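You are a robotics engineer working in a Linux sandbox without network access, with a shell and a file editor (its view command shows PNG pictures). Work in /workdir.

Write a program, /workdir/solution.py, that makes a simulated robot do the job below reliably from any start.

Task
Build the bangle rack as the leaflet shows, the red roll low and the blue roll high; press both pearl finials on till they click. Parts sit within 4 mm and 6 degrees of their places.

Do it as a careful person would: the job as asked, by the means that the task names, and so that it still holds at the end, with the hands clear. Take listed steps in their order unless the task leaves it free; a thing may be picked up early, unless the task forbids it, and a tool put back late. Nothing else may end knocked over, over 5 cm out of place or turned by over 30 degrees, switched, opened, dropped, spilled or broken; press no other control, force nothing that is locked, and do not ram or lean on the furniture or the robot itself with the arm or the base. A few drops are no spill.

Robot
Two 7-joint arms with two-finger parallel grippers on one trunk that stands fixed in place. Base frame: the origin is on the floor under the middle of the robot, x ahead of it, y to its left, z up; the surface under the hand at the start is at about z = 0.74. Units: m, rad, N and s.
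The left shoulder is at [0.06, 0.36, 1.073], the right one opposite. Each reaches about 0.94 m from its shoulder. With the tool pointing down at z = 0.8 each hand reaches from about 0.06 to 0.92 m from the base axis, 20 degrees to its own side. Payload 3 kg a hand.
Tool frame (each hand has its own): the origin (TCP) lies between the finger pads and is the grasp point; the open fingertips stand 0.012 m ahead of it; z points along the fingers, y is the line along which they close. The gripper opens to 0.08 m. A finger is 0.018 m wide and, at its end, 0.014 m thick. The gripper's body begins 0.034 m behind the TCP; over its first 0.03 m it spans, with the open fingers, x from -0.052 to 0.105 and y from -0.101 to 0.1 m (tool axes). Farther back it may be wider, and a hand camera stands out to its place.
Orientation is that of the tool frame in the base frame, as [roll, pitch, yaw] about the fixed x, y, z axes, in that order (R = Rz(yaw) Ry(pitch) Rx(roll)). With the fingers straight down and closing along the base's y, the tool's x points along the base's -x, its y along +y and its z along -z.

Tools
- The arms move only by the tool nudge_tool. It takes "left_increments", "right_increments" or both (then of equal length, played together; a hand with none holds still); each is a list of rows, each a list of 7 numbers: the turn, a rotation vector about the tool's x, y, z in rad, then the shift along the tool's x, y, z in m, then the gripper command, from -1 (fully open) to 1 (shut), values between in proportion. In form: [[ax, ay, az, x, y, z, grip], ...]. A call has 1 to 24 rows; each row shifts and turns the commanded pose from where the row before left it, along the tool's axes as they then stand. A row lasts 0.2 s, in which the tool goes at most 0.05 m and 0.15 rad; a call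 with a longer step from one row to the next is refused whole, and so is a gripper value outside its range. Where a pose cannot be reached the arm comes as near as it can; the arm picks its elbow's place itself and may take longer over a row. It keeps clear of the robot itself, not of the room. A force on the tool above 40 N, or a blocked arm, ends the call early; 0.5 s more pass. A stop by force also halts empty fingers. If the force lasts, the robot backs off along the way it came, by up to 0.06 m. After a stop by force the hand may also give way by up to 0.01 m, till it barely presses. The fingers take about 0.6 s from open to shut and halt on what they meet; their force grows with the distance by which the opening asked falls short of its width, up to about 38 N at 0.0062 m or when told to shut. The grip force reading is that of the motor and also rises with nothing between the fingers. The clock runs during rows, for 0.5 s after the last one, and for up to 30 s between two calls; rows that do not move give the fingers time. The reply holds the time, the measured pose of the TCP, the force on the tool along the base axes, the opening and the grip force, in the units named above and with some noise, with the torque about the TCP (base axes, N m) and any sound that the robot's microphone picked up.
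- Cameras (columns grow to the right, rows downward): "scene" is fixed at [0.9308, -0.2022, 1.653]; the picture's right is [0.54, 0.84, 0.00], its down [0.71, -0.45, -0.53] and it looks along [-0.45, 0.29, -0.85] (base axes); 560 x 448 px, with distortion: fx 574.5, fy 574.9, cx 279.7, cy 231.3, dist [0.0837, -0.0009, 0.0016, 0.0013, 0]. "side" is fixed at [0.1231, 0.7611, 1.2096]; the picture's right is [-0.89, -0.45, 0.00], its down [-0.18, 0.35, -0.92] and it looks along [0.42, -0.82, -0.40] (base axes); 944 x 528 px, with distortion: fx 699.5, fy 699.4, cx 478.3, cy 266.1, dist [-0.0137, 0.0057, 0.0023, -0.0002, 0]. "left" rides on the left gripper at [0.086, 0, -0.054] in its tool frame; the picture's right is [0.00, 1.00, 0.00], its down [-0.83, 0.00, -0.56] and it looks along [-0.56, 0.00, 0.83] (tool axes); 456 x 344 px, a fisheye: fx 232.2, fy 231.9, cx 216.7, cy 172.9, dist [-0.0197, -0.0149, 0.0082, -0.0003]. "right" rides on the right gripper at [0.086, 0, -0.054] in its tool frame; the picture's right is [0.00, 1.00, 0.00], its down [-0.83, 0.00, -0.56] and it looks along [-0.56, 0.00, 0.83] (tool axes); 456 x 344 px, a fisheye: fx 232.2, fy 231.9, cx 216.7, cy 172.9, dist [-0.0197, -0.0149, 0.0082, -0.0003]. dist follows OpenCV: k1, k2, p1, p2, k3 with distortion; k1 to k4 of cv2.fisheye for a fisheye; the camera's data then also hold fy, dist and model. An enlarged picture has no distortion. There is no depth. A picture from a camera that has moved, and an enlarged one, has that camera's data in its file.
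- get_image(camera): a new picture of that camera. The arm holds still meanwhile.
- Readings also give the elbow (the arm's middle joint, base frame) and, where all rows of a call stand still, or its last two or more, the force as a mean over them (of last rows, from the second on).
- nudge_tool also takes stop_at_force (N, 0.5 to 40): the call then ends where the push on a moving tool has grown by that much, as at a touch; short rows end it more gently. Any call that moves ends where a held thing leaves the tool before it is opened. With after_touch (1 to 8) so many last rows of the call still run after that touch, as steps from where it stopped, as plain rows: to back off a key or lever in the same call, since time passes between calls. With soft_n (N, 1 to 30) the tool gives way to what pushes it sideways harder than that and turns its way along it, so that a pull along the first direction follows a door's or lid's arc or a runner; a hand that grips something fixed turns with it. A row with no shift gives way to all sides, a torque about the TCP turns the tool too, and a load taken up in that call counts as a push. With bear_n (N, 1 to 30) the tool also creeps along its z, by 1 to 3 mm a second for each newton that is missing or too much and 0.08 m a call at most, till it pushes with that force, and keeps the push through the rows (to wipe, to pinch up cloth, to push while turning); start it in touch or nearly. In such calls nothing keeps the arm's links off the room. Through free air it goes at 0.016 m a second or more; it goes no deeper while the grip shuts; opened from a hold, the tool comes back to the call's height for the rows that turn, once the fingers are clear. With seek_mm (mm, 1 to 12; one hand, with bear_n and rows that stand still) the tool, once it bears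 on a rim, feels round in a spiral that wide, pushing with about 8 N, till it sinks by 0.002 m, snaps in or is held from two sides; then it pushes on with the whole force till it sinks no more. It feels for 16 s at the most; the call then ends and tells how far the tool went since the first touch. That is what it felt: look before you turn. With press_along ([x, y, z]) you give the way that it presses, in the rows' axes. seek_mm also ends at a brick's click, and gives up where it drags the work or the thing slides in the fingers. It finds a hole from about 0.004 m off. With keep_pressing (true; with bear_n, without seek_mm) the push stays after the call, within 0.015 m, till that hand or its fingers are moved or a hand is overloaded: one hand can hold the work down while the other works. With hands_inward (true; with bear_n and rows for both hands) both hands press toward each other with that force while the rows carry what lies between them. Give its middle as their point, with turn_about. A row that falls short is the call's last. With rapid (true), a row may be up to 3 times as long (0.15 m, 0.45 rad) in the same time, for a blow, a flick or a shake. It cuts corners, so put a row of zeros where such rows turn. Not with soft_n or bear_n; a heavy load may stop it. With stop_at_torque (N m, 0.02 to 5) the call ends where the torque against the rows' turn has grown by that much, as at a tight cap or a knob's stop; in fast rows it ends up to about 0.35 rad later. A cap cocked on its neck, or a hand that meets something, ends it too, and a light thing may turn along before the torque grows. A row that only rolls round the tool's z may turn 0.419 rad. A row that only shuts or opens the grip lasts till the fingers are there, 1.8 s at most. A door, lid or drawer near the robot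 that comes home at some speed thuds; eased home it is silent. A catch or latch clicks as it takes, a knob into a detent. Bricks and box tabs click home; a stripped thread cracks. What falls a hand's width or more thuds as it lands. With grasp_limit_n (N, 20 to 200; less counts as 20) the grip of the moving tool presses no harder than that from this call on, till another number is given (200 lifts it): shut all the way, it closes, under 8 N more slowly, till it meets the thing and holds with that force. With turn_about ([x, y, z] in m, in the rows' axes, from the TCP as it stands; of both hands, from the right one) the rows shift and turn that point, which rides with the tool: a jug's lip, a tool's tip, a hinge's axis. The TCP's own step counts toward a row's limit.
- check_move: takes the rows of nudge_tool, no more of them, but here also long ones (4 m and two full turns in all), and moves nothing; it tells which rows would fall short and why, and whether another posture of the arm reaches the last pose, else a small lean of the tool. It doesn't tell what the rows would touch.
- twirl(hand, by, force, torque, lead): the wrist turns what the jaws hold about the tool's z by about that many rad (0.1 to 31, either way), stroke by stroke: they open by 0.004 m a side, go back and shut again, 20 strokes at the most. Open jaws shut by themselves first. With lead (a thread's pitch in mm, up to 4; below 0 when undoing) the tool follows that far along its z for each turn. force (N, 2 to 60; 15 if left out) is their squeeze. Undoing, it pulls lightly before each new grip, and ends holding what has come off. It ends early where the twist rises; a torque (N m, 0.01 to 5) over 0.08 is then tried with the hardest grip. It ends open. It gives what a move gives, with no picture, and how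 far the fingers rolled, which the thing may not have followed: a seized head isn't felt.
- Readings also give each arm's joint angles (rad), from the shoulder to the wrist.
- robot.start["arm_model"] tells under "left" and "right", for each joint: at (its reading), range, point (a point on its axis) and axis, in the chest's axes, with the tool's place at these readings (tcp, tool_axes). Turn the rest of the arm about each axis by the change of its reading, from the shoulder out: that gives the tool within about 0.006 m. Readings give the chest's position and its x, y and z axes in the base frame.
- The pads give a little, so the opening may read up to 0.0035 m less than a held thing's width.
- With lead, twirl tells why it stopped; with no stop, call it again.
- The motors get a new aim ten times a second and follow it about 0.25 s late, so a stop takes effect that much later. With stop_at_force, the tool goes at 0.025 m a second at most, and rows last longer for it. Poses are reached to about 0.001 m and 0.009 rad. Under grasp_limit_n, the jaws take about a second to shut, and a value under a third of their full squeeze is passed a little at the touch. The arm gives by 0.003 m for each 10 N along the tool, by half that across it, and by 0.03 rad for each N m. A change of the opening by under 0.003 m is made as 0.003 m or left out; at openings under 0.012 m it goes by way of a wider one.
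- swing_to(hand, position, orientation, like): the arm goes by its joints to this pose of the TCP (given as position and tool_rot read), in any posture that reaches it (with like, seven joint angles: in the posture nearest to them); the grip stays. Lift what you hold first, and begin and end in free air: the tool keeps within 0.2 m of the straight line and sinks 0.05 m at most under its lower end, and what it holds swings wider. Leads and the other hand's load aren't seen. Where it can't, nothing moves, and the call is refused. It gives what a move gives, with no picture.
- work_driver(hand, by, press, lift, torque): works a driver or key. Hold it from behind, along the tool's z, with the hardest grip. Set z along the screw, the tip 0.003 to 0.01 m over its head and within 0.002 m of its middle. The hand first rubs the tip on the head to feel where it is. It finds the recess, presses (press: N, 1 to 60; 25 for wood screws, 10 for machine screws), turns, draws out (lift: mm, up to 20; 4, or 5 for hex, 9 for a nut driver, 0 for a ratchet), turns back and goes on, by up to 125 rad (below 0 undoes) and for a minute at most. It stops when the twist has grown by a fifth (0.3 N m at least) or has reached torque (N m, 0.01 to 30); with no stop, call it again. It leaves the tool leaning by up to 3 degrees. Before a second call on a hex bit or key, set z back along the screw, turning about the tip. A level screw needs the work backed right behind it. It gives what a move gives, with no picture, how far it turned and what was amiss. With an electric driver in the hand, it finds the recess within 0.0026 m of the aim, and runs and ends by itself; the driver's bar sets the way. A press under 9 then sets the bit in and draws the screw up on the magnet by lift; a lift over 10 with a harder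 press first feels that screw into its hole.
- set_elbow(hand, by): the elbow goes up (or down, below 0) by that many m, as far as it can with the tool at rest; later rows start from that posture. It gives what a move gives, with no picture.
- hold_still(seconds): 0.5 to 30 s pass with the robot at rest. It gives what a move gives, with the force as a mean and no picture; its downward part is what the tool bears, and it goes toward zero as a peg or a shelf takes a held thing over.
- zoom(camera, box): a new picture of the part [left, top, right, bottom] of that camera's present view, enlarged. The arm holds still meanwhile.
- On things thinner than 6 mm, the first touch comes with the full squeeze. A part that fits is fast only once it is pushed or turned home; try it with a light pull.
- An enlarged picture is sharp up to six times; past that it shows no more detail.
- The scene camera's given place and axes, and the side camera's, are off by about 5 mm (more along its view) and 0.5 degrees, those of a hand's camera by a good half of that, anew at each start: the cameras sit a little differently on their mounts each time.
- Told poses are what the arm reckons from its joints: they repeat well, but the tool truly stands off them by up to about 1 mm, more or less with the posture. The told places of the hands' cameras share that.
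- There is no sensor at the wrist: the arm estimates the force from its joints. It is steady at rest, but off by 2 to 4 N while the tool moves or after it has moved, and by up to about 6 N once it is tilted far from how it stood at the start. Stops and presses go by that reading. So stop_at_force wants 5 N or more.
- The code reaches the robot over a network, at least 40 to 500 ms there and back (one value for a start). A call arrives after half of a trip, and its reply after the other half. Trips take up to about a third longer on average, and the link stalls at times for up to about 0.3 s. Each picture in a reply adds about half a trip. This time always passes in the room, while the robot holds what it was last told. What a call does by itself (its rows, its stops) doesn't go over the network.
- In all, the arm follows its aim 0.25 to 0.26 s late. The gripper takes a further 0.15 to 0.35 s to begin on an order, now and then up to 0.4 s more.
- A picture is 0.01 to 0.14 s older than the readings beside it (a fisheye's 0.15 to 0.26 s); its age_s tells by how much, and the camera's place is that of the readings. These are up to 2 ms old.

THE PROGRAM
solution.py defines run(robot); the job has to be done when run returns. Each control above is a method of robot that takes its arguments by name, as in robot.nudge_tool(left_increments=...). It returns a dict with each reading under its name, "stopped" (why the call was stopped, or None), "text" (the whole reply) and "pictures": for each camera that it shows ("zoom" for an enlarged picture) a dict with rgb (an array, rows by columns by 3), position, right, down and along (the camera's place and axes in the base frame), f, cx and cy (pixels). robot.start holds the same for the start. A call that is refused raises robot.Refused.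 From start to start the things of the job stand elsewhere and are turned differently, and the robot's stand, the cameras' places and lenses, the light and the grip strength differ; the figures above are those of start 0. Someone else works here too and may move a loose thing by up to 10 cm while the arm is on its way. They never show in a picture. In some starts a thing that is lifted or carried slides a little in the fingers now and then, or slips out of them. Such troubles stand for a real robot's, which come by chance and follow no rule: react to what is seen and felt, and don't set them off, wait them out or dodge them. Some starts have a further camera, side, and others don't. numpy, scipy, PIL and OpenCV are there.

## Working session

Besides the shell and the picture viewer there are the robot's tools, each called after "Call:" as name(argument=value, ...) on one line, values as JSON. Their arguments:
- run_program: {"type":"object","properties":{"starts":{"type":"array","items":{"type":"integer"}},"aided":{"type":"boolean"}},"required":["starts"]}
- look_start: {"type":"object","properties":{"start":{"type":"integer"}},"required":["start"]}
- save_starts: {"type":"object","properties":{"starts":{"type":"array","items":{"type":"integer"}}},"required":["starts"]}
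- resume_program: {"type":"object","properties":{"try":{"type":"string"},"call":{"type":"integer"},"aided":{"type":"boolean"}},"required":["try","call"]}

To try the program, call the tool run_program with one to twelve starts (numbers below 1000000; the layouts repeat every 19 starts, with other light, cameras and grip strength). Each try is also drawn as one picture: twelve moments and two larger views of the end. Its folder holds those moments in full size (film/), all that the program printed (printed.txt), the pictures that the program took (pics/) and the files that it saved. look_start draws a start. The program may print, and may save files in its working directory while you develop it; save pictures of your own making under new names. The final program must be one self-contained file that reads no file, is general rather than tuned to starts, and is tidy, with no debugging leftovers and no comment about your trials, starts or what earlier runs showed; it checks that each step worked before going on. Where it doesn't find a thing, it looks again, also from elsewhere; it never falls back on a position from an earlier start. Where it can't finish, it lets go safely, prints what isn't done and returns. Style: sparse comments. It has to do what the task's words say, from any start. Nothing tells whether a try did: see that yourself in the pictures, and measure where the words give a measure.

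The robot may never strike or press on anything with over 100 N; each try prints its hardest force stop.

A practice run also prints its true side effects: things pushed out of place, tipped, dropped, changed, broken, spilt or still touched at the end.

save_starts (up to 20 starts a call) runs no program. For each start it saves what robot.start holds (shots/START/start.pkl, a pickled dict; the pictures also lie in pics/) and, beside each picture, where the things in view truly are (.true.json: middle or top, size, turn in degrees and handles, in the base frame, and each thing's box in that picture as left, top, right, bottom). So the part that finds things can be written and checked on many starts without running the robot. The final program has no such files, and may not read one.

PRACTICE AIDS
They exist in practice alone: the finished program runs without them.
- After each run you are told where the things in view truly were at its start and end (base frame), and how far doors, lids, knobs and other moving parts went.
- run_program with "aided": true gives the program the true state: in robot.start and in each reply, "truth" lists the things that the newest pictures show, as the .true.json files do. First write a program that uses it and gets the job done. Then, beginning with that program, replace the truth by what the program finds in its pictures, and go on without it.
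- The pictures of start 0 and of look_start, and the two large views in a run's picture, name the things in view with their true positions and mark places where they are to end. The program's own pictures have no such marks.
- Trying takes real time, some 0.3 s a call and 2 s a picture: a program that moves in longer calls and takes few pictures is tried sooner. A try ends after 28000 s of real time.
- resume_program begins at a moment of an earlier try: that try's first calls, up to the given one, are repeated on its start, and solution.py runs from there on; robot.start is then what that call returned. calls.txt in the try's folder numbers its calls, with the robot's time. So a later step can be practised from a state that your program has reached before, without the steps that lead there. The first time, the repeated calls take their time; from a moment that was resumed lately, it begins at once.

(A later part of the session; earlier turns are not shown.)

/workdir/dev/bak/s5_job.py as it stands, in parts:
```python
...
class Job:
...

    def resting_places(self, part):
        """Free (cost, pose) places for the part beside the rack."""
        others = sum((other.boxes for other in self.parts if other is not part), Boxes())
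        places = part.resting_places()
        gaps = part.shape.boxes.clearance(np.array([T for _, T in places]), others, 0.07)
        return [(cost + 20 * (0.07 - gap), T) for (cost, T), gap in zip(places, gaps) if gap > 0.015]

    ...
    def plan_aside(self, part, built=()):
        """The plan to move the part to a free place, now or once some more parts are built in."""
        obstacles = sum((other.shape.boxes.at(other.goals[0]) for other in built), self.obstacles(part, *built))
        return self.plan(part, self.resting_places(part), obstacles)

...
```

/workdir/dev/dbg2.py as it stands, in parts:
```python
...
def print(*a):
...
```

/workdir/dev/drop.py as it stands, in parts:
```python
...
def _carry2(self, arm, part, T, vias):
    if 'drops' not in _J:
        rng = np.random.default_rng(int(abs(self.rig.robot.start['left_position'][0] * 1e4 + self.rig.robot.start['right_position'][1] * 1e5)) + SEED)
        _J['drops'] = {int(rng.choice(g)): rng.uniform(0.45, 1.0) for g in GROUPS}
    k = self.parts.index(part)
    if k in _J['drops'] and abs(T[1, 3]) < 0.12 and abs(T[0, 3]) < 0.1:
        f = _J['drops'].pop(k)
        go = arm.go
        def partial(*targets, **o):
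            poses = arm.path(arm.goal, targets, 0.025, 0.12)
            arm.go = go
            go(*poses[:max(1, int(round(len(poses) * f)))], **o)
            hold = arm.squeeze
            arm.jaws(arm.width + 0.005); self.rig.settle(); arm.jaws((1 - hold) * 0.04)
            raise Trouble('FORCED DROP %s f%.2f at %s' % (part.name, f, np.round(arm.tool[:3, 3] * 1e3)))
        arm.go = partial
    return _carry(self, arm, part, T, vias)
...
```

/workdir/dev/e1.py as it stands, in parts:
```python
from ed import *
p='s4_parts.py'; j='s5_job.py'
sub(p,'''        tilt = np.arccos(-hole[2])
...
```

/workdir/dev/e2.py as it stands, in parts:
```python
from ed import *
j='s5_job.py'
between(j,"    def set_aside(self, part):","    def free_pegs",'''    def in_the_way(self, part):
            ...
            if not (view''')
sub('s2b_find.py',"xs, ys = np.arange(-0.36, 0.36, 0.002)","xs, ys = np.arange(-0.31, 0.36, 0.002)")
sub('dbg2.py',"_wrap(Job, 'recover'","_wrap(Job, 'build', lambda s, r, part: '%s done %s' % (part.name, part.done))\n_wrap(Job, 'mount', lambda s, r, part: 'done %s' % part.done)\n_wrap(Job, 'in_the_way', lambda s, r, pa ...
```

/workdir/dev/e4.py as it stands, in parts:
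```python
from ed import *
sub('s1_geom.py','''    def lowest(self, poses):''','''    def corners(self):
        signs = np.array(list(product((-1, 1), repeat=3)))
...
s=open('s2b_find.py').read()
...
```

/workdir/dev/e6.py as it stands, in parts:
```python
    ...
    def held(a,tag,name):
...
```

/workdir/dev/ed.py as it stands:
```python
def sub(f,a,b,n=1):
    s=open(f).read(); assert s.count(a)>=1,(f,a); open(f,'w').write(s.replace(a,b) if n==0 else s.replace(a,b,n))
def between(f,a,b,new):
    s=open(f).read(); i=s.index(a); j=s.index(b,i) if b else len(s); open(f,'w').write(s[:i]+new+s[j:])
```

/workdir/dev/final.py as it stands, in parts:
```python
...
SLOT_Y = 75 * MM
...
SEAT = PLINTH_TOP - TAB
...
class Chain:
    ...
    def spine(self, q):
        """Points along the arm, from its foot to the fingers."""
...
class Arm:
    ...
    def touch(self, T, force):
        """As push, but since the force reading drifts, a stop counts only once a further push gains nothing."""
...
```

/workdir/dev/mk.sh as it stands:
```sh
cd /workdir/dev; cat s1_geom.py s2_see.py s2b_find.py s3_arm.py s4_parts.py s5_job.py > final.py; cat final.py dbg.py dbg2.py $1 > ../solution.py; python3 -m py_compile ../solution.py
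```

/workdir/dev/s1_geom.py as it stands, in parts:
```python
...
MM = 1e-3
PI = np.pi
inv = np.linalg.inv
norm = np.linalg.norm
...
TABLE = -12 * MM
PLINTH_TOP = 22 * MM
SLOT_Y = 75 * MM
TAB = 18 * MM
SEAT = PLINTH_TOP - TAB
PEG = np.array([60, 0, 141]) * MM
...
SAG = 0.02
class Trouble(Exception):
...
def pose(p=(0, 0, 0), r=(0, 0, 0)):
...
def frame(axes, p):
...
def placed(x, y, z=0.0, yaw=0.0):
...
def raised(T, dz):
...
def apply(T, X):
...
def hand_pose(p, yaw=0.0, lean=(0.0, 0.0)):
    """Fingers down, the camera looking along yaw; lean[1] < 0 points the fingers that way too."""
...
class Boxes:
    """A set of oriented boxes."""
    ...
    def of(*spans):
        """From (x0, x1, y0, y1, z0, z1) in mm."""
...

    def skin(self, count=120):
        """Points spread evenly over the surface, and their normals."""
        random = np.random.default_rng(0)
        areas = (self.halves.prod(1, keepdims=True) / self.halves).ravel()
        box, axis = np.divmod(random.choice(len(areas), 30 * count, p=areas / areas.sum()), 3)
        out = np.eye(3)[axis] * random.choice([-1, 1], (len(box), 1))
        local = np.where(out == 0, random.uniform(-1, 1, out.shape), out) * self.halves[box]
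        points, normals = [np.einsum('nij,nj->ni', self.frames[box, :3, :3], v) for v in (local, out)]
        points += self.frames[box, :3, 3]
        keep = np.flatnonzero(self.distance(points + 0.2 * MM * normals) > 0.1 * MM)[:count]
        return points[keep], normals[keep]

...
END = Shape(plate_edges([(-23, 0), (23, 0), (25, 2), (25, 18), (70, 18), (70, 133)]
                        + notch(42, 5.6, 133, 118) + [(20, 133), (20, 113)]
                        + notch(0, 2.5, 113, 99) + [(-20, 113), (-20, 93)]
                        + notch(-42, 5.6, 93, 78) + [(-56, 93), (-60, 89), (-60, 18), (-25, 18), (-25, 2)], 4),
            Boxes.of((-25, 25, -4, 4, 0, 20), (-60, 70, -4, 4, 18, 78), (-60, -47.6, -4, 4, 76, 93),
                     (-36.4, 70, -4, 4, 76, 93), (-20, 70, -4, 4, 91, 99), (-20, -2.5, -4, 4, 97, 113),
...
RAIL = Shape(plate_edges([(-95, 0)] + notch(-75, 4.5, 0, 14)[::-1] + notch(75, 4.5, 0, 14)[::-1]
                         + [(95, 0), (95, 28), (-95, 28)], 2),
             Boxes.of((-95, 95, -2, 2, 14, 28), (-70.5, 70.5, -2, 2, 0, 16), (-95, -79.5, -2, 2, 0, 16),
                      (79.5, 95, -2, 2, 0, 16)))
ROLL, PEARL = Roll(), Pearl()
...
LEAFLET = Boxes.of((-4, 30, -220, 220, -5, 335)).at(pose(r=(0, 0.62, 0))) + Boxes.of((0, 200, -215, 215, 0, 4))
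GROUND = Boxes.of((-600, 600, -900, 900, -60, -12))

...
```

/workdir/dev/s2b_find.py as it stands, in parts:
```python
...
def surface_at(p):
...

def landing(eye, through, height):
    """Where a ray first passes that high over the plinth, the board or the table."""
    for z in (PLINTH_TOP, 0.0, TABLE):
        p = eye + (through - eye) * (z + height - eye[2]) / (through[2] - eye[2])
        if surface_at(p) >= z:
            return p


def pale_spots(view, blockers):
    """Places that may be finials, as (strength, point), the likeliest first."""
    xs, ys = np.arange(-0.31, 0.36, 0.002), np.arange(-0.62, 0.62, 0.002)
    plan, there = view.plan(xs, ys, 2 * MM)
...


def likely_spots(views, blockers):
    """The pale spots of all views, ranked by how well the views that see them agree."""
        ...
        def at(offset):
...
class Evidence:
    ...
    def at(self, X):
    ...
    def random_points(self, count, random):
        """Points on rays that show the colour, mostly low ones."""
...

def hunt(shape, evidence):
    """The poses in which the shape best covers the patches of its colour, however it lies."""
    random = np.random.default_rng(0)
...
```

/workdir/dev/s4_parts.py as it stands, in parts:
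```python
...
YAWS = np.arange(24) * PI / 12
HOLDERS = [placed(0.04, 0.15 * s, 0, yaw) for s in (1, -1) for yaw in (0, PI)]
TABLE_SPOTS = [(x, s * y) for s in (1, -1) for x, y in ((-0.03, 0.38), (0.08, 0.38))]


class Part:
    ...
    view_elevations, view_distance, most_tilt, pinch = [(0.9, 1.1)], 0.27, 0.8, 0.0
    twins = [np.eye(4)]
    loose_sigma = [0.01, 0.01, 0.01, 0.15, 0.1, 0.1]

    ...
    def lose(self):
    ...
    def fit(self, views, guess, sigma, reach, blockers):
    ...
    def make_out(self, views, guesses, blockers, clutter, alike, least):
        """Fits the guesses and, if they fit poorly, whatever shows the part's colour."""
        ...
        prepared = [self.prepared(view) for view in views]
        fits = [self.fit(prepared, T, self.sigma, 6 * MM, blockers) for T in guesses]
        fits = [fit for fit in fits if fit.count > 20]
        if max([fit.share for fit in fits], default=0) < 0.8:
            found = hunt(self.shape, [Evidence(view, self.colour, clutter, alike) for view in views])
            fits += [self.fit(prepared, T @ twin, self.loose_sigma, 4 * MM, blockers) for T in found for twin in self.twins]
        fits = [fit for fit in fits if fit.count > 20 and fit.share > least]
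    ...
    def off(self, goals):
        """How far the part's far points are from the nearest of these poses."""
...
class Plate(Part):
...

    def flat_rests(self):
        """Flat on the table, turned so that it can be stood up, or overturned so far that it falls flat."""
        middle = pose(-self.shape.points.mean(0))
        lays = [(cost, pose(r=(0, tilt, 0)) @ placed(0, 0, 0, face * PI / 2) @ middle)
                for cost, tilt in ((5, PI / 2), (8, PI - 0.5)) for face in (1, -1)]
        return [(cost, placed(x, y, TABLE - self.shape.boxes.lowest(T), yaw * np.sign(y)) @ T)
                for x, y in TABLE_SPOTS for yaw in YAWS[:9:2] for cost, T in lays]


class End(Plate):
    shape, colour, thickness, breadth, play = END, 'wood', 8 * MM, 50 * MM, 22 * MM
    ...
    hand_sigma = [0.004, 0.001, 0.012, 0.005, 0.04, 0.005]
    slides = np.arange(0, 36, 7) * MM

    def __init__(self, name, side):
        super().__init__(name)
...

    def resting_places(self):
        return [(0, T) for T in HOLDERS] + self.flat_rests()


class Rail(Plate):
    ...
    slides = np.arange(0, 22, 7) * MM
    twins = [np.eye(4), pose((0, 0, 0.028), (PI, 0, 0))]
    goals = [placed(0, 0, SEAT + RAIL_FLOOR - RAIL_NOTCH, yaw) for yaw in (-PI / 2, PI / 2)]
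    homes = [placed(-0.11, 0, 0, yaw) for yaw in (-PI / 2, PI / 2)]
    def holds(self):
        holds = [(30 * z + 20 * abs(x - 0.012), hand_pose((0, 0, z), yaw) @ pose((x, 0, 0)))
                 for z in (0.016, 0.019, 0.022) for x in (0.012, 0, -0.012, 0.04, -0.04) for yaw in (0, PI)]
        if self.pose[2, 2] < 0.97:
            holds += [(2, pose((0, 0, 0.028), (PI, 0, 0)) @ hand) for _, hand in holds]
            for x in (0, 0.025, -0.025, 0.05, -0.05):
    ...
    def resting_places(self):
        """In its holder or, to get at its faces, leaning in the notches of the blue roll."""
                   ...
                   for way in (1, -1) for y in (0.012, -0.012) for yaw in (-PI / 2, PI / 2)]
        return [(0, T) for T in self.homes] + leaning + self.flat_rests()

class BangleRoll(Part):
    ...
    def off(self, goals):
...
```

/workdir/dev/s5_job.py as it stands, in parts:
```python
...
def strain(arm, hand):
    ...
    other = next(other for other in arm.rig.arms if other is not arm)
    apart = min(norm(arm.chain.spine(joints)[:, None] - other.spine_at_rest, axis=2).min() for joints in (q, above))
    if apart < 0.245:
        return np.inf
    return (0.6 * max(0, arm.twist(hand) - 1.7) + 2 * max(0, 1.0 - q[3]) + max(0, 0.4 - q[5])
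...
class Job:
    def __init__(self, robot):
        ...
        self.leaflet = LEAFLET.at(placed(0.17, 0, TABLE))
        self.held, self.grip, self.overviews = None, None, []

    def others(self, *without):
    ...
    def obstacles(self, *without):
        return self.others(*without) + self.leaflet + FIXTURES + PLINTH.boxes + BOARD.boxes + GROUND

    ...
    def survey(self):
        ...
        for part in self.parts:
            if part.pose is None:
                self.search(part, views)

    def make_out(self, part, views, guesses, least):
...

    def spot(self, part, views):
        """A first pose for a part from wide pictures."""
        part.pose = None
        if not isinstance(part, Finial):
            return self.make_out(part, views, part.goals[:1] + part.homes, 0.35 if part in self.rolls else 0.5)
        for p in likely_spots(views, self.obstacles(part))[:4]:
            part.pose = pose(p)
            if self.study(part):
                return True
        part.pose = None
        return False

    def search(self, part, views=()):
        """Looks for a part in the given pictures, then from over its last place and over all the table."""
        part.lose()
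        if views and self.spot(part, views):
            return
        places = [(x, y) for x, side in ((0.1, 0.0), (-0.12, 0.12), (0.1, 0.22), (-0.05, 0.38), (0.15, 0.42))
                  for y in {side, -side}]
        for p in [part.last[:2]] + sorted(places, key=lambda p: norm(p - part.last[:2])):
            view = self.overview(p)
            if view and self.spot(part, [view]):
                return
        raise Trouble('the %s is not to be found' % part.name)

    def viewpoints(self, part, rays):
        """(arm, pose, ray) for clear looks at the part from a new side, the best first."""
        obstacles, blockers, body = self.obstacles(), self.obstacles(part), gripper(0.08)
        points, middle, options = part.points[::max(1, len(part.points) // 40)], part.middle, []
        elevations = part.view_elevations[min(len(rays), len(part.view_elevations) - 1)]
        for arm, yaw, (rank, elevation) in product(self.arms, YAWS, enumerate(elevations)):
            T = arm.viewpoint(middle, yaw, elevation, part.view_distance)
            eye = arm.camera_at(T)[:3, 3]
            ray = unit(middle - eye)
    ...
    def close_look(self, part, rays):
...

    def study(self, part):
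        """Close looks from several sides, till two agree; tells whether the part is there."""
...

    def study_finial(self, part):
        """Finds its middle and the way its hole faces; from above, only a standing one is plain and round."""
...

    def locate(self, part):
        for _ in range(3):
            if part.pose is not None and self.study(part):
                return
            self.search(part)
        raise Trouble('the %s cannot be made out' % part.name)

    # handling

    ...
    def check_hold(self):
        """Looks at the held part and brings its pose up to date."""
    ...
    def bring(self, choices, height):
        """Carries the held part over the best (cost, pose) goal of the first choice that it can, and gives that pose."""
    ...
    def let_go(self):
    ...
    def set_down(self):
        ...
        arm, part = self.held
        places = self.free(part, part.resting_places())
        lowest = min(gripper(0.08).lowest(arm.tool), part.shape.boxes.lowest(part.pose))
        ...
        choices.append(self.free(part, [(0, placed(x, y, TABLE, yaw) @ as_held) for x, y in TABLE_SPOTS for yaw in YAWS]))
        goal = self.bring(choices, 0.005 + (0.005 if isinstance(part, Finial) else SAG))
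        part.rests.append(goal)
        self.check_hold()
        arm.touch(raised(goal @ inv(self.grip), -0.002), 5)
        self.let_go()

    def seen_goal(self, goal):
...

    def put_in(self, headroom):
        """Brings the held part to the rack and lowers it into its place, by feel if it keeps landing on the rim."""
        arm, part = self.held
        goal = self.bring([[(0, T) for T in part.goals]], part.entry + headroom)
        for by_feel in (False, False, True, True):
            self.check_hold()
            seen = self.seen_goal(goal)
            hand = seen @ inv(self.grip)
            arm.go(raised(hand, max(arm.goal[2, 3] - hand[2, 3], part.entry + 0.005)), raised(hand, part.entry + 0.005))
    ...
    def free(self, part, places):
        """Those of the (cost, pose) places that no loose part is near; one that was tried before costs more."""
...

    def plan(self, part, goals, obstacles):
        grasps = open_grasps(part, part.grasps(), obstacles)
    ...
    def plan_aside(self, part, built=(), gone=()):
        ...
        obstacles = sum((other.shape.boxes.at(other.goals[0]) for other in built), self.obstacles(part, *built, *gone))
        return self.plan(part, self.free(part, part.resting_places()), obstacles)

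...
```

View /workdir/dev/v.png

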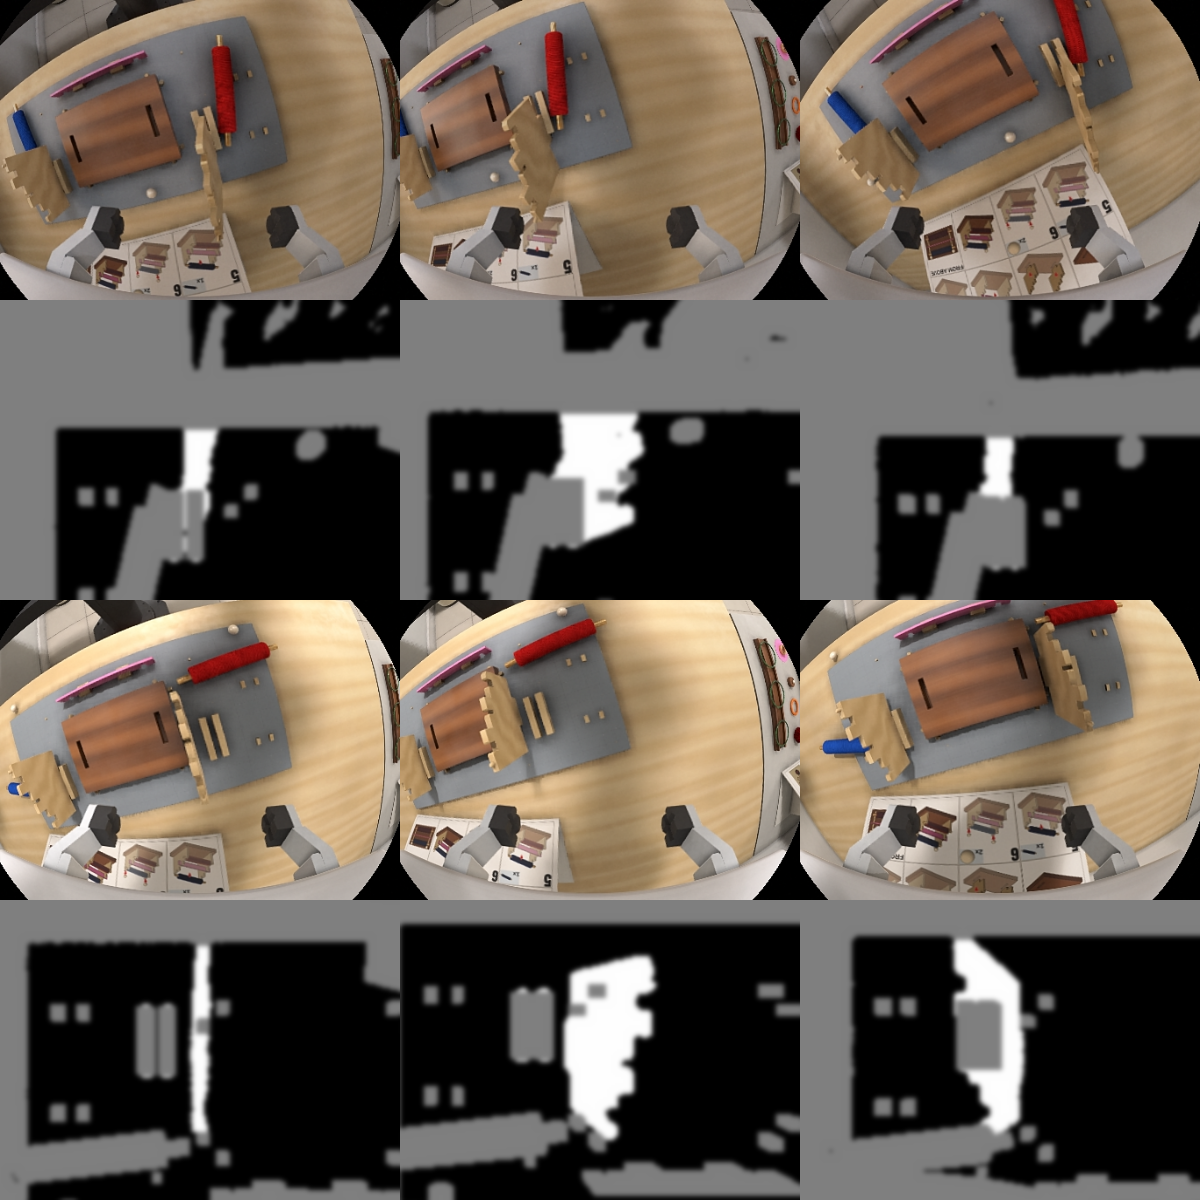

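```bash
cd /workdir/dev; python3 - <<'E'
from ed import *
between('s2b_find.py','def hunt(shape, evidence):',None,'''def hunt(shape, twins, evidence):
    """The poses in which the shape best covers the patches of its colour, however it lies."""
    random = np.random.default_rng(0)
    points, normals = shape.skin
    middle = points.mean(0)
    points = points - middle

    def scores(R, p, count):
        X, N = points[:count] @ R.transpose(0, 2, 1) + p[:, None], normals[:count] @ R.transpose(0, 2, 1)
        total = -len(evidence) * np.clip((surface_at(X) - X[..., 2]) / 0.005 - 0.3, 0, 2)
        for seen in evidence:
            to_eye = seen.eye - p
            weight = np.maximum(np.einsum('nij,nj->ni', N, to_eye), 0) * 0.09 / norm(to_eye, axis=1, keepdims=True) ** 3
            total += seen.at(X) * weight
        return total.mean(1)

    def climb(R, p, spreads, count):
        for spread in spreads:
            steps = random.normal(size=(len(p), 30, 6)) * spread * (random.random((len(p), 30, 6)) < 0.5)
            steps[:, 0] = 0
            turns = Rotation.from_rotvec(0.35 * steps[..., 3:].reshape(-1, 3)).as_matrix()
            R, p = R[:, None] @ turns.reshape(-1, 30, 3, 3), p[:, None] + 0.015 * steps[..., :3]
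            score = scores(R.reshape(-1, 3, 3), p.reshape(-1, 3), count).reshape(-1, 30)
            i = np.argsort(-score.max(1))[:max(6, int(0.83 * len(p)))]
            R, p, score = R[i, score.argmax(1)[i]], p[i, score.argmax(1)[i]], score.max(1)[i]
        return R, p, score

    seeds = np.concatenate([seen.random_points(12000 // len(evidence), random) for seen in evidence])
    seeds = seeds[(np.abs(seeds[:, :2]) < (0.38, 0.62)).all(1)]
    if not len(seeds):
        return []
    seeds = seeds[np.argsort(-sum(seen.at(seeds[None])[0] for seen in evidence))[:4000]]
    angles = random.uniform(-PI, PI, (len(seeds), 3))
    angles[::2, 0], angles[::2, 1] = np.sign(angles[::2, 0]) * PI / 2, 0
    R = Rotation.from_euler('xyz', angles).as_matrix()
    p = seeds - 0.6 * np.einsum('nij,nj->ni', R, points[random.integers(len(points), size=len(seeds))])
    best = np.argsort(-scores(R, p, 120))[:80]
    R, p, _ = climb(R[best], p[best], 0.85 ** np.arange(12), 120)
    R, p = (R[:4, None] @ np.array(twins)[:, :3, :3]).reshape(-1, 3, 3), np.repeat(p[:4], len(twins), 0)
    R, p, score = climb(R, p, 0.55 * 0.85 ** np.arange(18), len(points))
    return [frame(axes.T, place - axes @ middle) for axes, place, s in zip(R, p, score) if s > max(0.03, 0.7 * score[0])]
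''')
sub('s1_geom.py','def skin(self, count=120):','def skin(self, count=500):')
sub('s1_geom.py','random.choice(len(areas), 30 * count,','random.choice(len(areas), 12 * count,')
sub('s4_parts.py',"found = hunt(self.shape, [Evidence","found = hunt(self.shape, self.twins, [Evidence")
sub('s4_parts.py',"fits += [self.fit(prepared, T @ twin, self.loose_sigma, 4 * MM, blockers) for T in found for twin in self.twins]","fits += [self.fit(prepared, T, self.loose_sigma, 4 * MM, blockers) for T in found]")
sub('s4_parts.py',"    twins = [np.eye(4), pose((0, 0, 0.028), (PI, 0, 0))]\n","    twins = [np.eye(4), pose(r=(PI, 0, 0))]\n")
sub('s4_parts.py',"    slides = np.arange(0, 36, 7) * MM\n","    slides = np.arange(0, 36, 7) * MM\n    twins = [pose(r=(0, turn, 0)) @ pose(r=(0, 0, flip)) for turn in YAWS[::3] for flip in (0, PI)]\n")
E
python3 -c "
from lib import *
print([len(s.skin[0]) for s in (END,RAIL,ROLL)])"
(python3 t44.py 2 > o2.txt &  python3 t44.py 3 > o3.txt; wait); cat o2.txt o3.txt
```

```text
[500, 500, 500]
13 left end [ 94. 137.  72.] 5 1mm/0.85 - - - 1.4s
6 left end [ 26. 112.  70.] 5 1mm/0.88 1mm/0.93 - - 1.4s
10 right end [  21. -113.   86.] 5 2mm/0.80 - 6mm/0.54 5mm/0.54 1.6s
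12 right end [  27. -185.   32.] 2 1mm/0.95 1.5s
4 right end [-41. -75.  26.] 5 - - - - 0.3s
7 tie rail [-88.  -1.  14.] 1 71mm/0.77 0.4s
14 tie rail [-66.   0.  36.] 4 22mm/0.66 78mm/0.53 21mm/0.63 1.1s
2 tie rail [-87.   0.  14.] 2 6mm/0.65 1.0s
0 tie rail [-66.   1.  36.] 2 33mm/0.75 1.0s
4 right end [  70. -362.    9.] 5 - - - - 0.3s
12 right end [  78. -360.   -8.] 5 - - - - 1.1s
13 left end [ 94. 137.  72.] 5 1mm/0.84 1mm/0.87 - 1.9s
6 left end [ 26. 112.  70.] 5 1mm/0.90 1mm/0.90 - 2.0s
10 right end [  21. -113.   86.] 5 3mm/0.82 3mm/0.82 5mm/0.58 2.1s
12 right end [  27. -185.   32.] 2 1mm/0.95 1.6s
4 right end [-41. -75.  26.] 5 - - - 0.5s
7 tie rail [-88.  -1.  14.] 1 71mm/0.77 0.4s
14 tie rail [-66.   0.  36.] 4 2mm/0.68 6mm/0.63 1.4s
2 tie rail [-87.   0.  14.] 2 6mm/0.65 1.0s
0 tie rail [-66.   1.  36.] 2 33mm/0.75 1.0s
4 right end [  70. -362.    9.] 5 - - - 0.5s
12 right end [  78. -360.   -8.] 5 - - - 1.4s
```

```bash
cd /workdir/dev; python3 - <<'E'
from ed import *
# geometry
sub('s1_geom.py',"PLINTH_TOP = 22 * MM\n","PLINTH_TOP = 22 * MM\nHOLDER_TOP = 17 * MM\nWALL_Y = -0.65\n")
sub('s1_geom.py',"GROUND = Boxes.of((-600, 600, -900, 900, -60, -12))","ROOM = Boxes.of((-600, 600, -900, 900, -60, TABLE / MM), (-600, 600, -900, WALL_Y / MM, -60, 900))")
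sub('s5_job.py',"BOARD.boxes + GROUND","BOARD.boxes + ROOM")
between('s2b_find.py','def landing(','def pale_spots','''def landing(eye, through, height):
    """Where a ray first passes that high over the plinth, an end's holder, the board or the table."""
    for z in (PLINTH_TOP, HOLDER_TOP, 0.0, TABLE):
        p = eye + (through - eye) * (z + height - eye[2]) / (through[2] - eye[2])
        if surface_at(p) >= z or z == HOLDER_TOP and abs(p[0] - 0.04) < 0.03 and abs(abs(p[1]) - 0.15) < 0.015:
            return p


''')
sub('s5_job.py',"""    apart = min(norm(arm.chain.spine(joints)[:, None] - other.spine_at_rest, axis=2).min() for joints in (q, above))
    if apart < 0.245:
""","""    spine = np.concatenate([arm.chain.spine(q), arm.chain.spine(above)])
    apart = norm(spine[:, None] - other.spine_at_rest, axis=2).min()
    if apart < 0.245 or apply(inv(arm.eye.board), spine)[:, 1].min() < WALL_Y + 0.08:
""")
# parts
sub('s4_parts.py',"    twins = [np.eye(4)]\n","    twins, shifts = [np.eye(4)], [0]\n")
sub('s4_parts.py',"fits = [self.fit(prepared, T, self.sigma, 6 * MM, blockers) for T in guesses]","fits = [self.fit(prepared, T @ pose((x, 0, 0)), self.sigma, 6 * MM, blockers) for T in guesses for x in self.shifts]")
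sub('s4_parts.py',"    twins = [np.eye(4), pose(r=(PI, 0, 0))]\n","    twins, shifts = [np.eye(4), pose(r=(PI, 0, 0))], np.arange(-24, 25, 12) * MM\n")
between('s4_parts.py','    def flat_rests(self):','class End(Plate)','''    def flat_rests(self):
        """Flat on the table, turned so that it can be stood up."""
        lays = [pose(r=(0, PI / 2, 0)) @ placed(0, 0, 0, face * PI / 2) @ pose(-self.shape.points.mean(0)) for face in (1, -1)]
        return [(5, placed(x, y, TABLE + self.thickness / 2, yaw * np.sign(y)) @ T)
                for x, y in TABLE_SPOTS for yaw in YAWS[:9:2] for T in lays]


''')
sub('s4_parts.py',"""    def resting_places(self):
        return [(0, T) for T in HOLDERS] + self.flat_rests()
""","""    def resting_places(self, on_rack):
        return [(0, T) for T in HOLDERS + [self.goals[0] @ placed(0, 0, 0, PI)]] + self.flat_rests()
""")
sub('s4_parts.py',"    def resting_places(self):","    def resting_places(self, on_rack):",0)
sub('s4_parts.py',"return [(0, T) for T in self.homes] + leaning + self.flat_rests()","return [(0, T) for T in self.homes] + (leaning if on_rack else []) + self.flat_rests()")
between('s4_parts.py',"        holds = [(30 * z + 20 * abs(x - 0.012), hand_pose((0, 0, z), yaw) @ pose((x, 0, 0)))","            holds += [(2, pose((0, 0, 0.028)","""        holds = [(30 * z + 60 * max(0, z - 0.022) + 20 * abs(x - 0.012) + 3 * abs(lean),
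                  hand_pose((0, 0, z), yaw) @ pose((x, 0, 0), (0, lean, 0)))
                 for z in (0.016, 0.019, 0.022, 0.028, 0.035) for x in (0.012, 0, -0.012, 0.035, -0.035, -0.055)
                 for yaw in (0, PI) for lean in (0, 0.3, -0.3)]
        if self.pose[2, 2] < 0.97:
""")
sub('s4_parts.py',"holds += [(2, pose((0, 0, 0.028), (PI, 0, 0)) @ hand) for _, hand in holds]","holds += [(cost + 1.5, pose((0, 0, 0.028), (PI, 0, 0)) @ hand) for cost, hand in holds]")
# job
sub('s5_job.py',"""            if part.pose is None:
                self.search(part, views)
""","""            if part.pose is None and not self.spot(part, views):
                self.search(part)
""")
between('s5_job.py','    def spot(self, part, views):','    def viewpoints(','''    def spot(self, part, views):
        """A first pose for a part from wide pictures."""
        part.pose = None
        if not isinstance(part, Finial):
            return self.make_out(part, views, part.goals[:1] + part.homes, 0.35 if part in self.rolls else 0.5)
        for p in likely_spots(views, self.obstacles(part))[:4]:
            if all(norm(p - q) > 0.008 for q in self.false_spots):
                part.pose = pose(p)
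                if self.study(part):
                    return True
                self.false_spots.append(p)
        part.pose = None
        return False

    def search(self, part):
        """Looks for a part from round its last place, then from over all the table."""
        part.lose()
        self.false_spots, views = [], []
        near = [part.last[:2] + step for step in ((0, 0), (-0.05, 0.12), (-0.05, -0.12))]
        far = [(x, y) for x, side in ((0.1, 0.0), (-0.12, 0.12), (0.1, 0.22), (-0.05, 0.38), (0.15, 0.42))
               for y in {side, -side}]
        for view in filter(None, map(self.overview, near + sorted(far, key=lambda p: norm(p - near[0])))):
            views.append(view)
            if isinstance(part, Finial):
                found = self.spot(part, [view])
            else:
                found = len(views) > 1 and self.spot(part, views[-3:]) and self.study(part, [view])
            if found:
                return
            part.pose = None
        raise Trouble('the %s is not to be found' % part.name)

''')
between('s5_job.py','    def study(self, part):','    def study_finial','''    def study(self, part, earlier=()):
        """Close looks from several sides, till two agree; tells whether the part is there."""
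        if isinstance(part, Finial):
            return self.study_finial(part)
        views, rays = list(earlier), []
        while len(rays) < 4:
            view, before = self.close_look(part, rays), part.pose
            if view is None:
                break
            views.append(view)
            if not self.make_out(part, views[-2:], [before], 0.5):
                return False
            if len(rays) > 1 and part.off([before]) < 8 * MM:
                break
        return bool(rays)

''')
between('s5_job.py','    def locate(self, part):','    # handling','''    def locate(self, part):
        if part.pose is None or not self.study(part):
            self.search(part)

''')
sub('s5_job.py',"        self.held, self.grip, self.overviews = None, None, []\n","        self.held, self.grip = None, None\n        self.overviews, self.false_spots = [], []\n")
sub('s5_job.py',"places = self.free(part, part.resting_places())","places = self.resting_places(part)")
sub('s5_job.py',"return self.plan(part, self.free(part, part.resting_places()), obstacles)","return self.plan(part, self.resting_places(part), obstacles)")
sub('s5_job.py',"    def plan(self, part, goals, obstacles):","""    def resting_places(self, part):
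        return self.free(part, part.resting_places(all(end.done for end in self.ends)))

    def plan(self, part, goals, obstacles):""")
sub('s5_job.py',"""        goal = self.bring(choices, 0.005 + (0.005 if isinstance(part, Finial) else SAG))
        part.rests.append(goal)
        self.check_hold()
        arm.touch(raised(goal @ inv(self.grip), -0.002), 5)
        self.let_go()
""","""        goal = self.bring(choices, {Finial: 0.01, End: TAB + SAG}.get(type(part), 0.005 + SAG))
        part.rests.append(goal)
        if isinstance(part, End) and goal[2, 2] > 0.999:
            self.lower_in(goal)
        else:
            self.check_hold()
            arm.touch(raised(goal @ inv(self.grip), -0.002), 5)
        self.let_go()
""")
sub('s5_job.py','''    def put_in(self, headroom):
        """Brings the held part to the rack and lowers it into its place, by feel if it keeps landing on the rim."""
        arm, part = self.held
        goal = self.bring([[(0, T) for T in part.goals]], part.entry + headroom)
''','''    def put_in(self, headroom):
        part = self.held[1]
        self.lower_in(self.bring([[(0, T) for T in part.goals]], part.entry + headroom))

    def lower_in(self, goal):
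        """Lowers the held part into a slot or onto a peg, by feel if it keeps landing on the rim."""
        arm, part = self.held
''')
E
sed -i 's/rng.uniform(0.45, 1.0)/rng.uniform(0.15, 1.0)/' drop.py; grep -n "resting_places\|GROUND" s*.py t8.py t39.py | grep -v solution_; cat t39.py; cat t8.py | head -40
```

```text
s4_parts.py:165:    def resting_places(self, on_rack):
s4_parts.py:190:    def resting_places(self, on_rack):
s4_parts.py:232:    def resting_places(self, on_rack):
s4_parts.py:301:    def resting_places(self, on_rack):
s5_job.py:423:        places = self.resting_places(part)
s5_job.py:508:    def resting_places(self, part):
s5_job.py:509:        return self.free(part, part.resting_places(all(end.done for end in self.ends)))
s5_job.py:522:        return self.plan(part, self.resting_places(part), obstacles)
from t8 import *
rng=np.random.default_rng(int(sys.argv[2]))
def flatten(part):
    T=part.pose; n=T[:3,1]*np.sign(T[2,1]); 
    if abs(T[2,1])<0.6: return
    ax=np.cross(n,[0,0,1]); m=part.middle; R=pose(r=unit(ax)*np.arcsin(min(1,norm(ax))))
    part.pose=pose(m)@R@pose(-m)@T; part.pose=raised(part.pose,TABLE-part.shape.boxes.lowest(part.pose))
for trial in range(int(sys.argv[3])):
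    n=rng.integers(19); job=setup(n); k=int(sys.argv[1]) if sys.argv[1]!='e' else rng.integers(2)
    job.leaflet=LEAFLET.at(placed(0.2,0,TABLE))
    for p in job.parts[:k]: p.pose=p.goals[0]; p.done=True
    part=job.parts[k]
    while True:
        x,y=(rng.uniform(-.08,.1),part.side*rng.uniform(0.0,.25)) if k<2 else (rng.uniform(-.2,.05),rng.uniform(-.05,.05))
        yaw=rng.uniform(-PI,PI) if k<2 else PI/2+rng.normal()*0.3
        face=rng.choice([1,-1])
        T=placed(x,y,0,yaw)@pose(r=(face*PI/2,0,0))@pose(-part.shape.points.mean(0))
        T=raised(T,surface_at((x,y))-part.shape.boxes.lowest(T))
        if part.shape.boxes.clearance(T,job.obstacles(part))>-0.5*MM: break
    part.pose=T; out=[]; t0=time.time()
    for _ in range(5):
        p=job.plan_build(part)
        if p: out.append('BUILD '+ps(p)+' w%.0f tilt %.2f'%(p.opening*1e3,tilt_of(p.goal@inv(part.pose)@p.hand))); break
        p=job.plan_aside(part)
        if p is None: out.append('NONE'); break
        put=p.goal@inv(part.pose)@p.hand
        part.pose=p.goal; out.append('%s w%.0f>%s up%s tilt%.2f'%(ps(p),p.opening*1e3,np.round(part.middle*1e3).astype(int),np.round(p.goal[:3,2],1),tilt_of(put))); flatten(part)
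    print(n,part.name,np.round([x*1e3,y*1e3]),'top',np.round(T[:2,2],1),'f',face,'|',' ; '.join(out),round(time.time()-t0),flush=True)
# offline planner test on the 19 layouts, from truth
from lib import *
def setup(n):
    job=Job(FakeRobot(n)); tr=[]
    for f in glob.glob(f'/workdir/shots/{n}/**/*.true.json',recursive=True):
        d=json.load(open(f)); tr+= d if isinstance(d,list) else d['things']
    P=np.array([t for t in tr if t['name']=='rack plinth'][0]['centre'])-[0,0,.011]
    for a in job.arms: a.eye.board=pose(P); a.parked=True
    def uniq(name):
        o=[]
        for t in tr:
            c=np.array(t['centre'])-P
            if t['name']==name and all(norm(c-x[0])>.01 for x in o): o.append((c,np.radians(t['yaw']),t['tilt']))
        return sorted(o,key=lambda x:-x[0][1])
    job.ends[0].pose=HOLDERS[0]; job.ends[1].pose=HOLDERS[3]; job.rail.pose=Rail.homes[0]
    for r,(c,y,_) in zip(job.rolls,uniq('bangle roll')): r.pose=placed(*c,y)
    for r,(c,y,t) in zip(job.finials,uniq('pearl finial')):
        t=np.radians(t if t>30 else 0); r.lay((c[0],c[1],surface_at(c)+(0.009 if t else 0.0075)),np.array([np.sin(t)*np.cos(y),np.sin(t)*np.sin(y),-np.cos(t)]))
    lf=uniq('bangle rack leaflet')
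    if lf: c,y,_=lf[0]; job.leaflet=LEAFLET.at(placed(c[0],c[1],TABLE,y+PI/2)@pose((-0.095,0,0)))
    return job
def ps(p): return 'NONE' if p is None else '%s%.1f'%(p.arm.name[0].upper(),p.cost)
def simulate(job):
    out=[]
    def set_aside(part):
        p=job.plan_aside(part)
        if p is None: raise Trouble('no room '+part.name)
        part.pose=p.goal
        s='[%s>%s%s'%(part.name[:3],ps(p),np.round(p.goal[:2,3]*1e3).astype(int))
        if isinstance(part,Finial):
            s+='t%.0f'%np.degrees(part.tilt)
            if part.tilt<.5: part.lay(part.middle)
        out.append(s+']')
    job.set_aside=set_aside; job.locate=lambda part:None
    try:
        for part in job.parts:
            if part.pose is None: out.append('?'); continue
            if isinstance(part,Finial):
                part.goals=job.free_pegs()
                for _ in range(8):
```

```bash
cd /workdir/dev; tail -12 t8.py; (timeout 550 python3 t39.py e 1 16 > o2.txt 2>&1 &  timeout 550 python3 t8.py > o3.txt 2>&1; wait); cut -c1-260 o2.txt o3.txt
```

```text
                    stands = part.tilt < 0.3 and job.obstacles(part).distance(part.middle[None] + [0, 0, 0.004])[0] > 10 * MM
                    p=job.plan_build(part) if stands else None
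                    if p: break
                    job.set_aside(part)
            else:
                job.clear_ahead(); p=job.plan_build(part)
            out.append(part.name[:3]+':'+ps(p)); part.pose=part.goals[0] if p is None else p.goal; part.done=True
    except Trouble as e: out.append('TROUBLE %s'%e)
    return out
if __name__=='__main__':
  for n in [int(a) for a in sys.argv[1:]] or range(19):
    job=setup(n); t0=time.time(); print(n,*simulate(job),round(time.time()-t0,1),flush=True)
8 right end [19. -7.] top [-1. -0.] f -1 | NONE 0
10 right end [ 62. -76.] top [-0.3 -1. ] f 1 | R4.4 w72>[  31 -150   68] up[0. 0. 1.] tilt1.32 ; BUILD R0.9 w30 tilt 0.20 0
18 left end [-7. 51.] top [-1.  -0.1] f 1 | BUILD L4.3 w72 tilt 1.32 0
14 left end [64. 48.] top [-0.5  0.9] f 1 | BUILD L5.5 w72 tilt 0.87 0
16 right end [-29. -54.] top [-0.8  0.6] f -1 | R9.6 w72>[  80 -380   -8] up[-0.5 -0.9  0. ] tilt0.00 ; BUILD R5.0 w72 tilt 1.07 0
16 right end [ 39. -61.] top [-1.  -0.1] f -1 | BUILD R5.1 w72 tilt 0.87 0
16 left end [70. 16.] top [0.9 0.5] f 1 | BUILD L3.1 w72 tilt 1.32 0
3 left end [-9.  1.] top [1.  0.1] f -1 | BUILD R4.0 w72 tilt 0.87 0
8 right end [ 34. -95.] top [ 1.  -0.2] f 1 | R3.7 w72>[ -9 -75  72] up[0. 0. 1.] tilt1.32 ; BUILD R0.8 w30 tilt 0.20 0
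9 right end [-23. -78.] top [ 0.5 -0.9] f 1 | L4.7 w72>[ 49 150  68] up[0. 0. 1.] tilt1.07 ; BUILD L1.6 w30 tilt 0.00 0
18 right end [  8. -53.] top [-0.7  0.7] f 1 | R4.1 w72>[  31 -150   68] up[0. 0. 1.] tilt1.32 ; BUILD R0.8 w30 tilt 0.20 0
17 right end [ 61. -74.] top [-1.  -0.1] f -1 | BUILD R4.3 w72 tilt 1.07 0
9 right end [ -9. -58.] top [0.8 0.5] f 1 | R8.7 w72>[  80 -380   -8] up[1. 0. 0.] tilt0.00 ; R4.4 w72>[  31 -150   68] up[0. 0. 1.] tilt0.87 ; BUILD R0.8 w30 tilt 0.20 0
11 left end [-24.  99.] top [-0.4 -0.9] f -1 | R9.4 w72>[  80 -380   -8] up[-0.5 -0.9  0. ] tilt0.00 ; R8.3 w72>[  80 -380   -8] up[-0.5 -0.9  0. ] tilt0.00 ; R8.3 w72>[  80 -380   -8] up[-0.5 -0.9  0. ] tilt0.00 ; R8.3 w72>[  80 -380   -8] up[-0.5 -0.9  0. ] 
18 left end [-11.  95.] top [-0.  1.] f -1 | L5.2 w72>[-9 75 72] up[0. 0. 1.] tilt0.87 ; BUILD L0.8 w30 tilt 0.20 0
0 left end [-0. 52.] top [-0.6 -0.8] f -1 | L4.3 w72>[ 31 150  68] up[0. 0. 1.] tilt0.87 ; BUILD L0.9 w30 tilt 0.20 0
0 lef:L0.4 rig:R0.8 tie:R0.6 red:L1.3 blu:R0.6 fin:R2.3 fin:L0.5 18.0
1 lef:L0.4 rig:R0.8 tie:R0.6 red:L1.1 blu:R0.8 fin:L0.2 [fin>L1.2[-60 190]t11] fin:L0.7 14.0
2 lef:L0.4 rig:R0.9 tie:L0.7 red:L1.1 blu:R0.8 [fin>L7.9[-30 350]t78] [fin>L1.3[-30 350]t21] fin:L0.7 fin:R0.6 10.7
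3 lef:L0.2 rig:R1.0 tie:L0.6 red:L1.0 blu:R0.9 fin:L0.4 fin:R0.4 10.3
4 lef:L0.6 rig:R0.8 tie:R0.8 red:L1.1 blu:R0.6 fin:L0.9 fin:R1.1 30.1
5 [fin>R0.7[ -95 -225]t0] lef:L0.4 rig:R0.9 tie:L0.7 red:L1.0 blu:R0.6 fin:L0.5 fin:R0.6 19.5
6 lef:L0.2 rig:R0.8 tie:R0.6 red:L0.9 blu:R0.3 fin:L0.6 [fin>R8.9[ -30 -350]t120] [fin>R6.2[ -30 -350]t78] [fin>R1.3[ -30 -350]t21] fin:R0.5 15.2
7 lef:L0.5 rig:R0.8 tie:R0.7 red:L1.2 blu:R0.8 fin:R0.6 fin:R0.7 15.0
8 lef:L0.2 rig:R0.9 tie:R0.6 red:L1.2 blu:R0.5 fin:L0.3 fin:R0.2 7.9
9 lef:L0.4 rig:R0.8 tie:R0.6 red:L0.9 blu:R0.8 fin:R0.5 fin:R0.6 11.2
10 lef:L0.2 rig:R0.9 tie:L0.6 red:L0.7 blu:R0.7 fin:L0.5 fin:R0.4 12.5
11 lef:L0.4 rig:R0.9 tie:L0.7 red:L2.1 blu:R0.3 [fin>L8.1[-30 350]t120] [fin>L6.2[-30 350]t78] [fin>L1.2[-30 350]t21] fin:L0.7 fin:R0.5 18.0
12 [fin>L0.6[ 50 390]t0] lef:L0.6 rig:R0.8 tie:R0.8 red:L2.1 blu:R1.7 fin:L0.6 [fin>L7.6[-30 350]t78] [fin>L1.2[-30 350]t21] fin:L1.0 23.7
13 lef:L0.2 rig:R0.9 tie:L0.6 red:L0.9 blu:R0.6 fin:R0.7 fin:R0.6 8.2
14 lef:L0.2 rig:R1.0 tie:L0.6 red:L1.0 blu:R0.6 fin:L0.4 fin:R0.6 10.2
15 lef:L0.2 rig:R0.9 [fin>R1.9[  50 -390]t0] tie:L0.6 red:L1.1 blu:R0.4 [fin>L6.3[ 50 390]t78] [fin>L1.0[ 50 390]t11] fin:L0.4 fin:R0.3 23.3
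16 lef:L0.4 rig:R0.8 tie:R0.6 red:L1.0 blu:R0.7 fin:L0.9 [fin>L3.6[ 20 235]t0] fin:L0.6 19.6
17 [fin>R0.7[  20 -235]t0] lef:L0.2 rig:R0.8 tie:L0.6 red:L1.2 blu:R0.7 TROUBLE no room finial 28.1
18 lef:L0.5 rig:R0.8 tie:R0.7 red:L1.2 blu:R0.7 fin:L0.5 [fin>L11.1[ 50 390]t143] [fin>L6.5[ 50 390]t78] [fin>L1.0[ 50 390]t11] fin:L0.8 16.4
```

```bash
cd /workdir/dev; python3 - <<'E'
from ed import *
sub('s4_parts.py',"HOLDERS = [placed(0.04, 0.15 * s, 0, yaw) for s in (1, -1) for yaw in (0, PI)]\n","HOLDERS = [placed(0.04, 0.15 * s, 0, yaw) for s in (1, -1) for yaw in (0, PI)]\nSLOTS = [placed(0, SLOT_Y * s, SEAT, yaw) for s in (1, -1) for yaw in (0, PI)]\n")
sub('s4_parts.py',"for T in HOLDERS + [self.goals[0] @ placed(0, 0, 0, PI)]]","for T in HOLDERS + SLOTS]")
E
cat > only.py <<'E'
Job.next_part = lambda self: next((p for p in self.parts[:UPTO] if not p.done), None)
Job.inspect = lambda self: None
E
(echo "SEED, GROUPS, UPTO = 1, [[0],[1]], 2"; cat drop.py only.py) > extra.py; sh mk.sh extra.py
```

```text
(no output)
```

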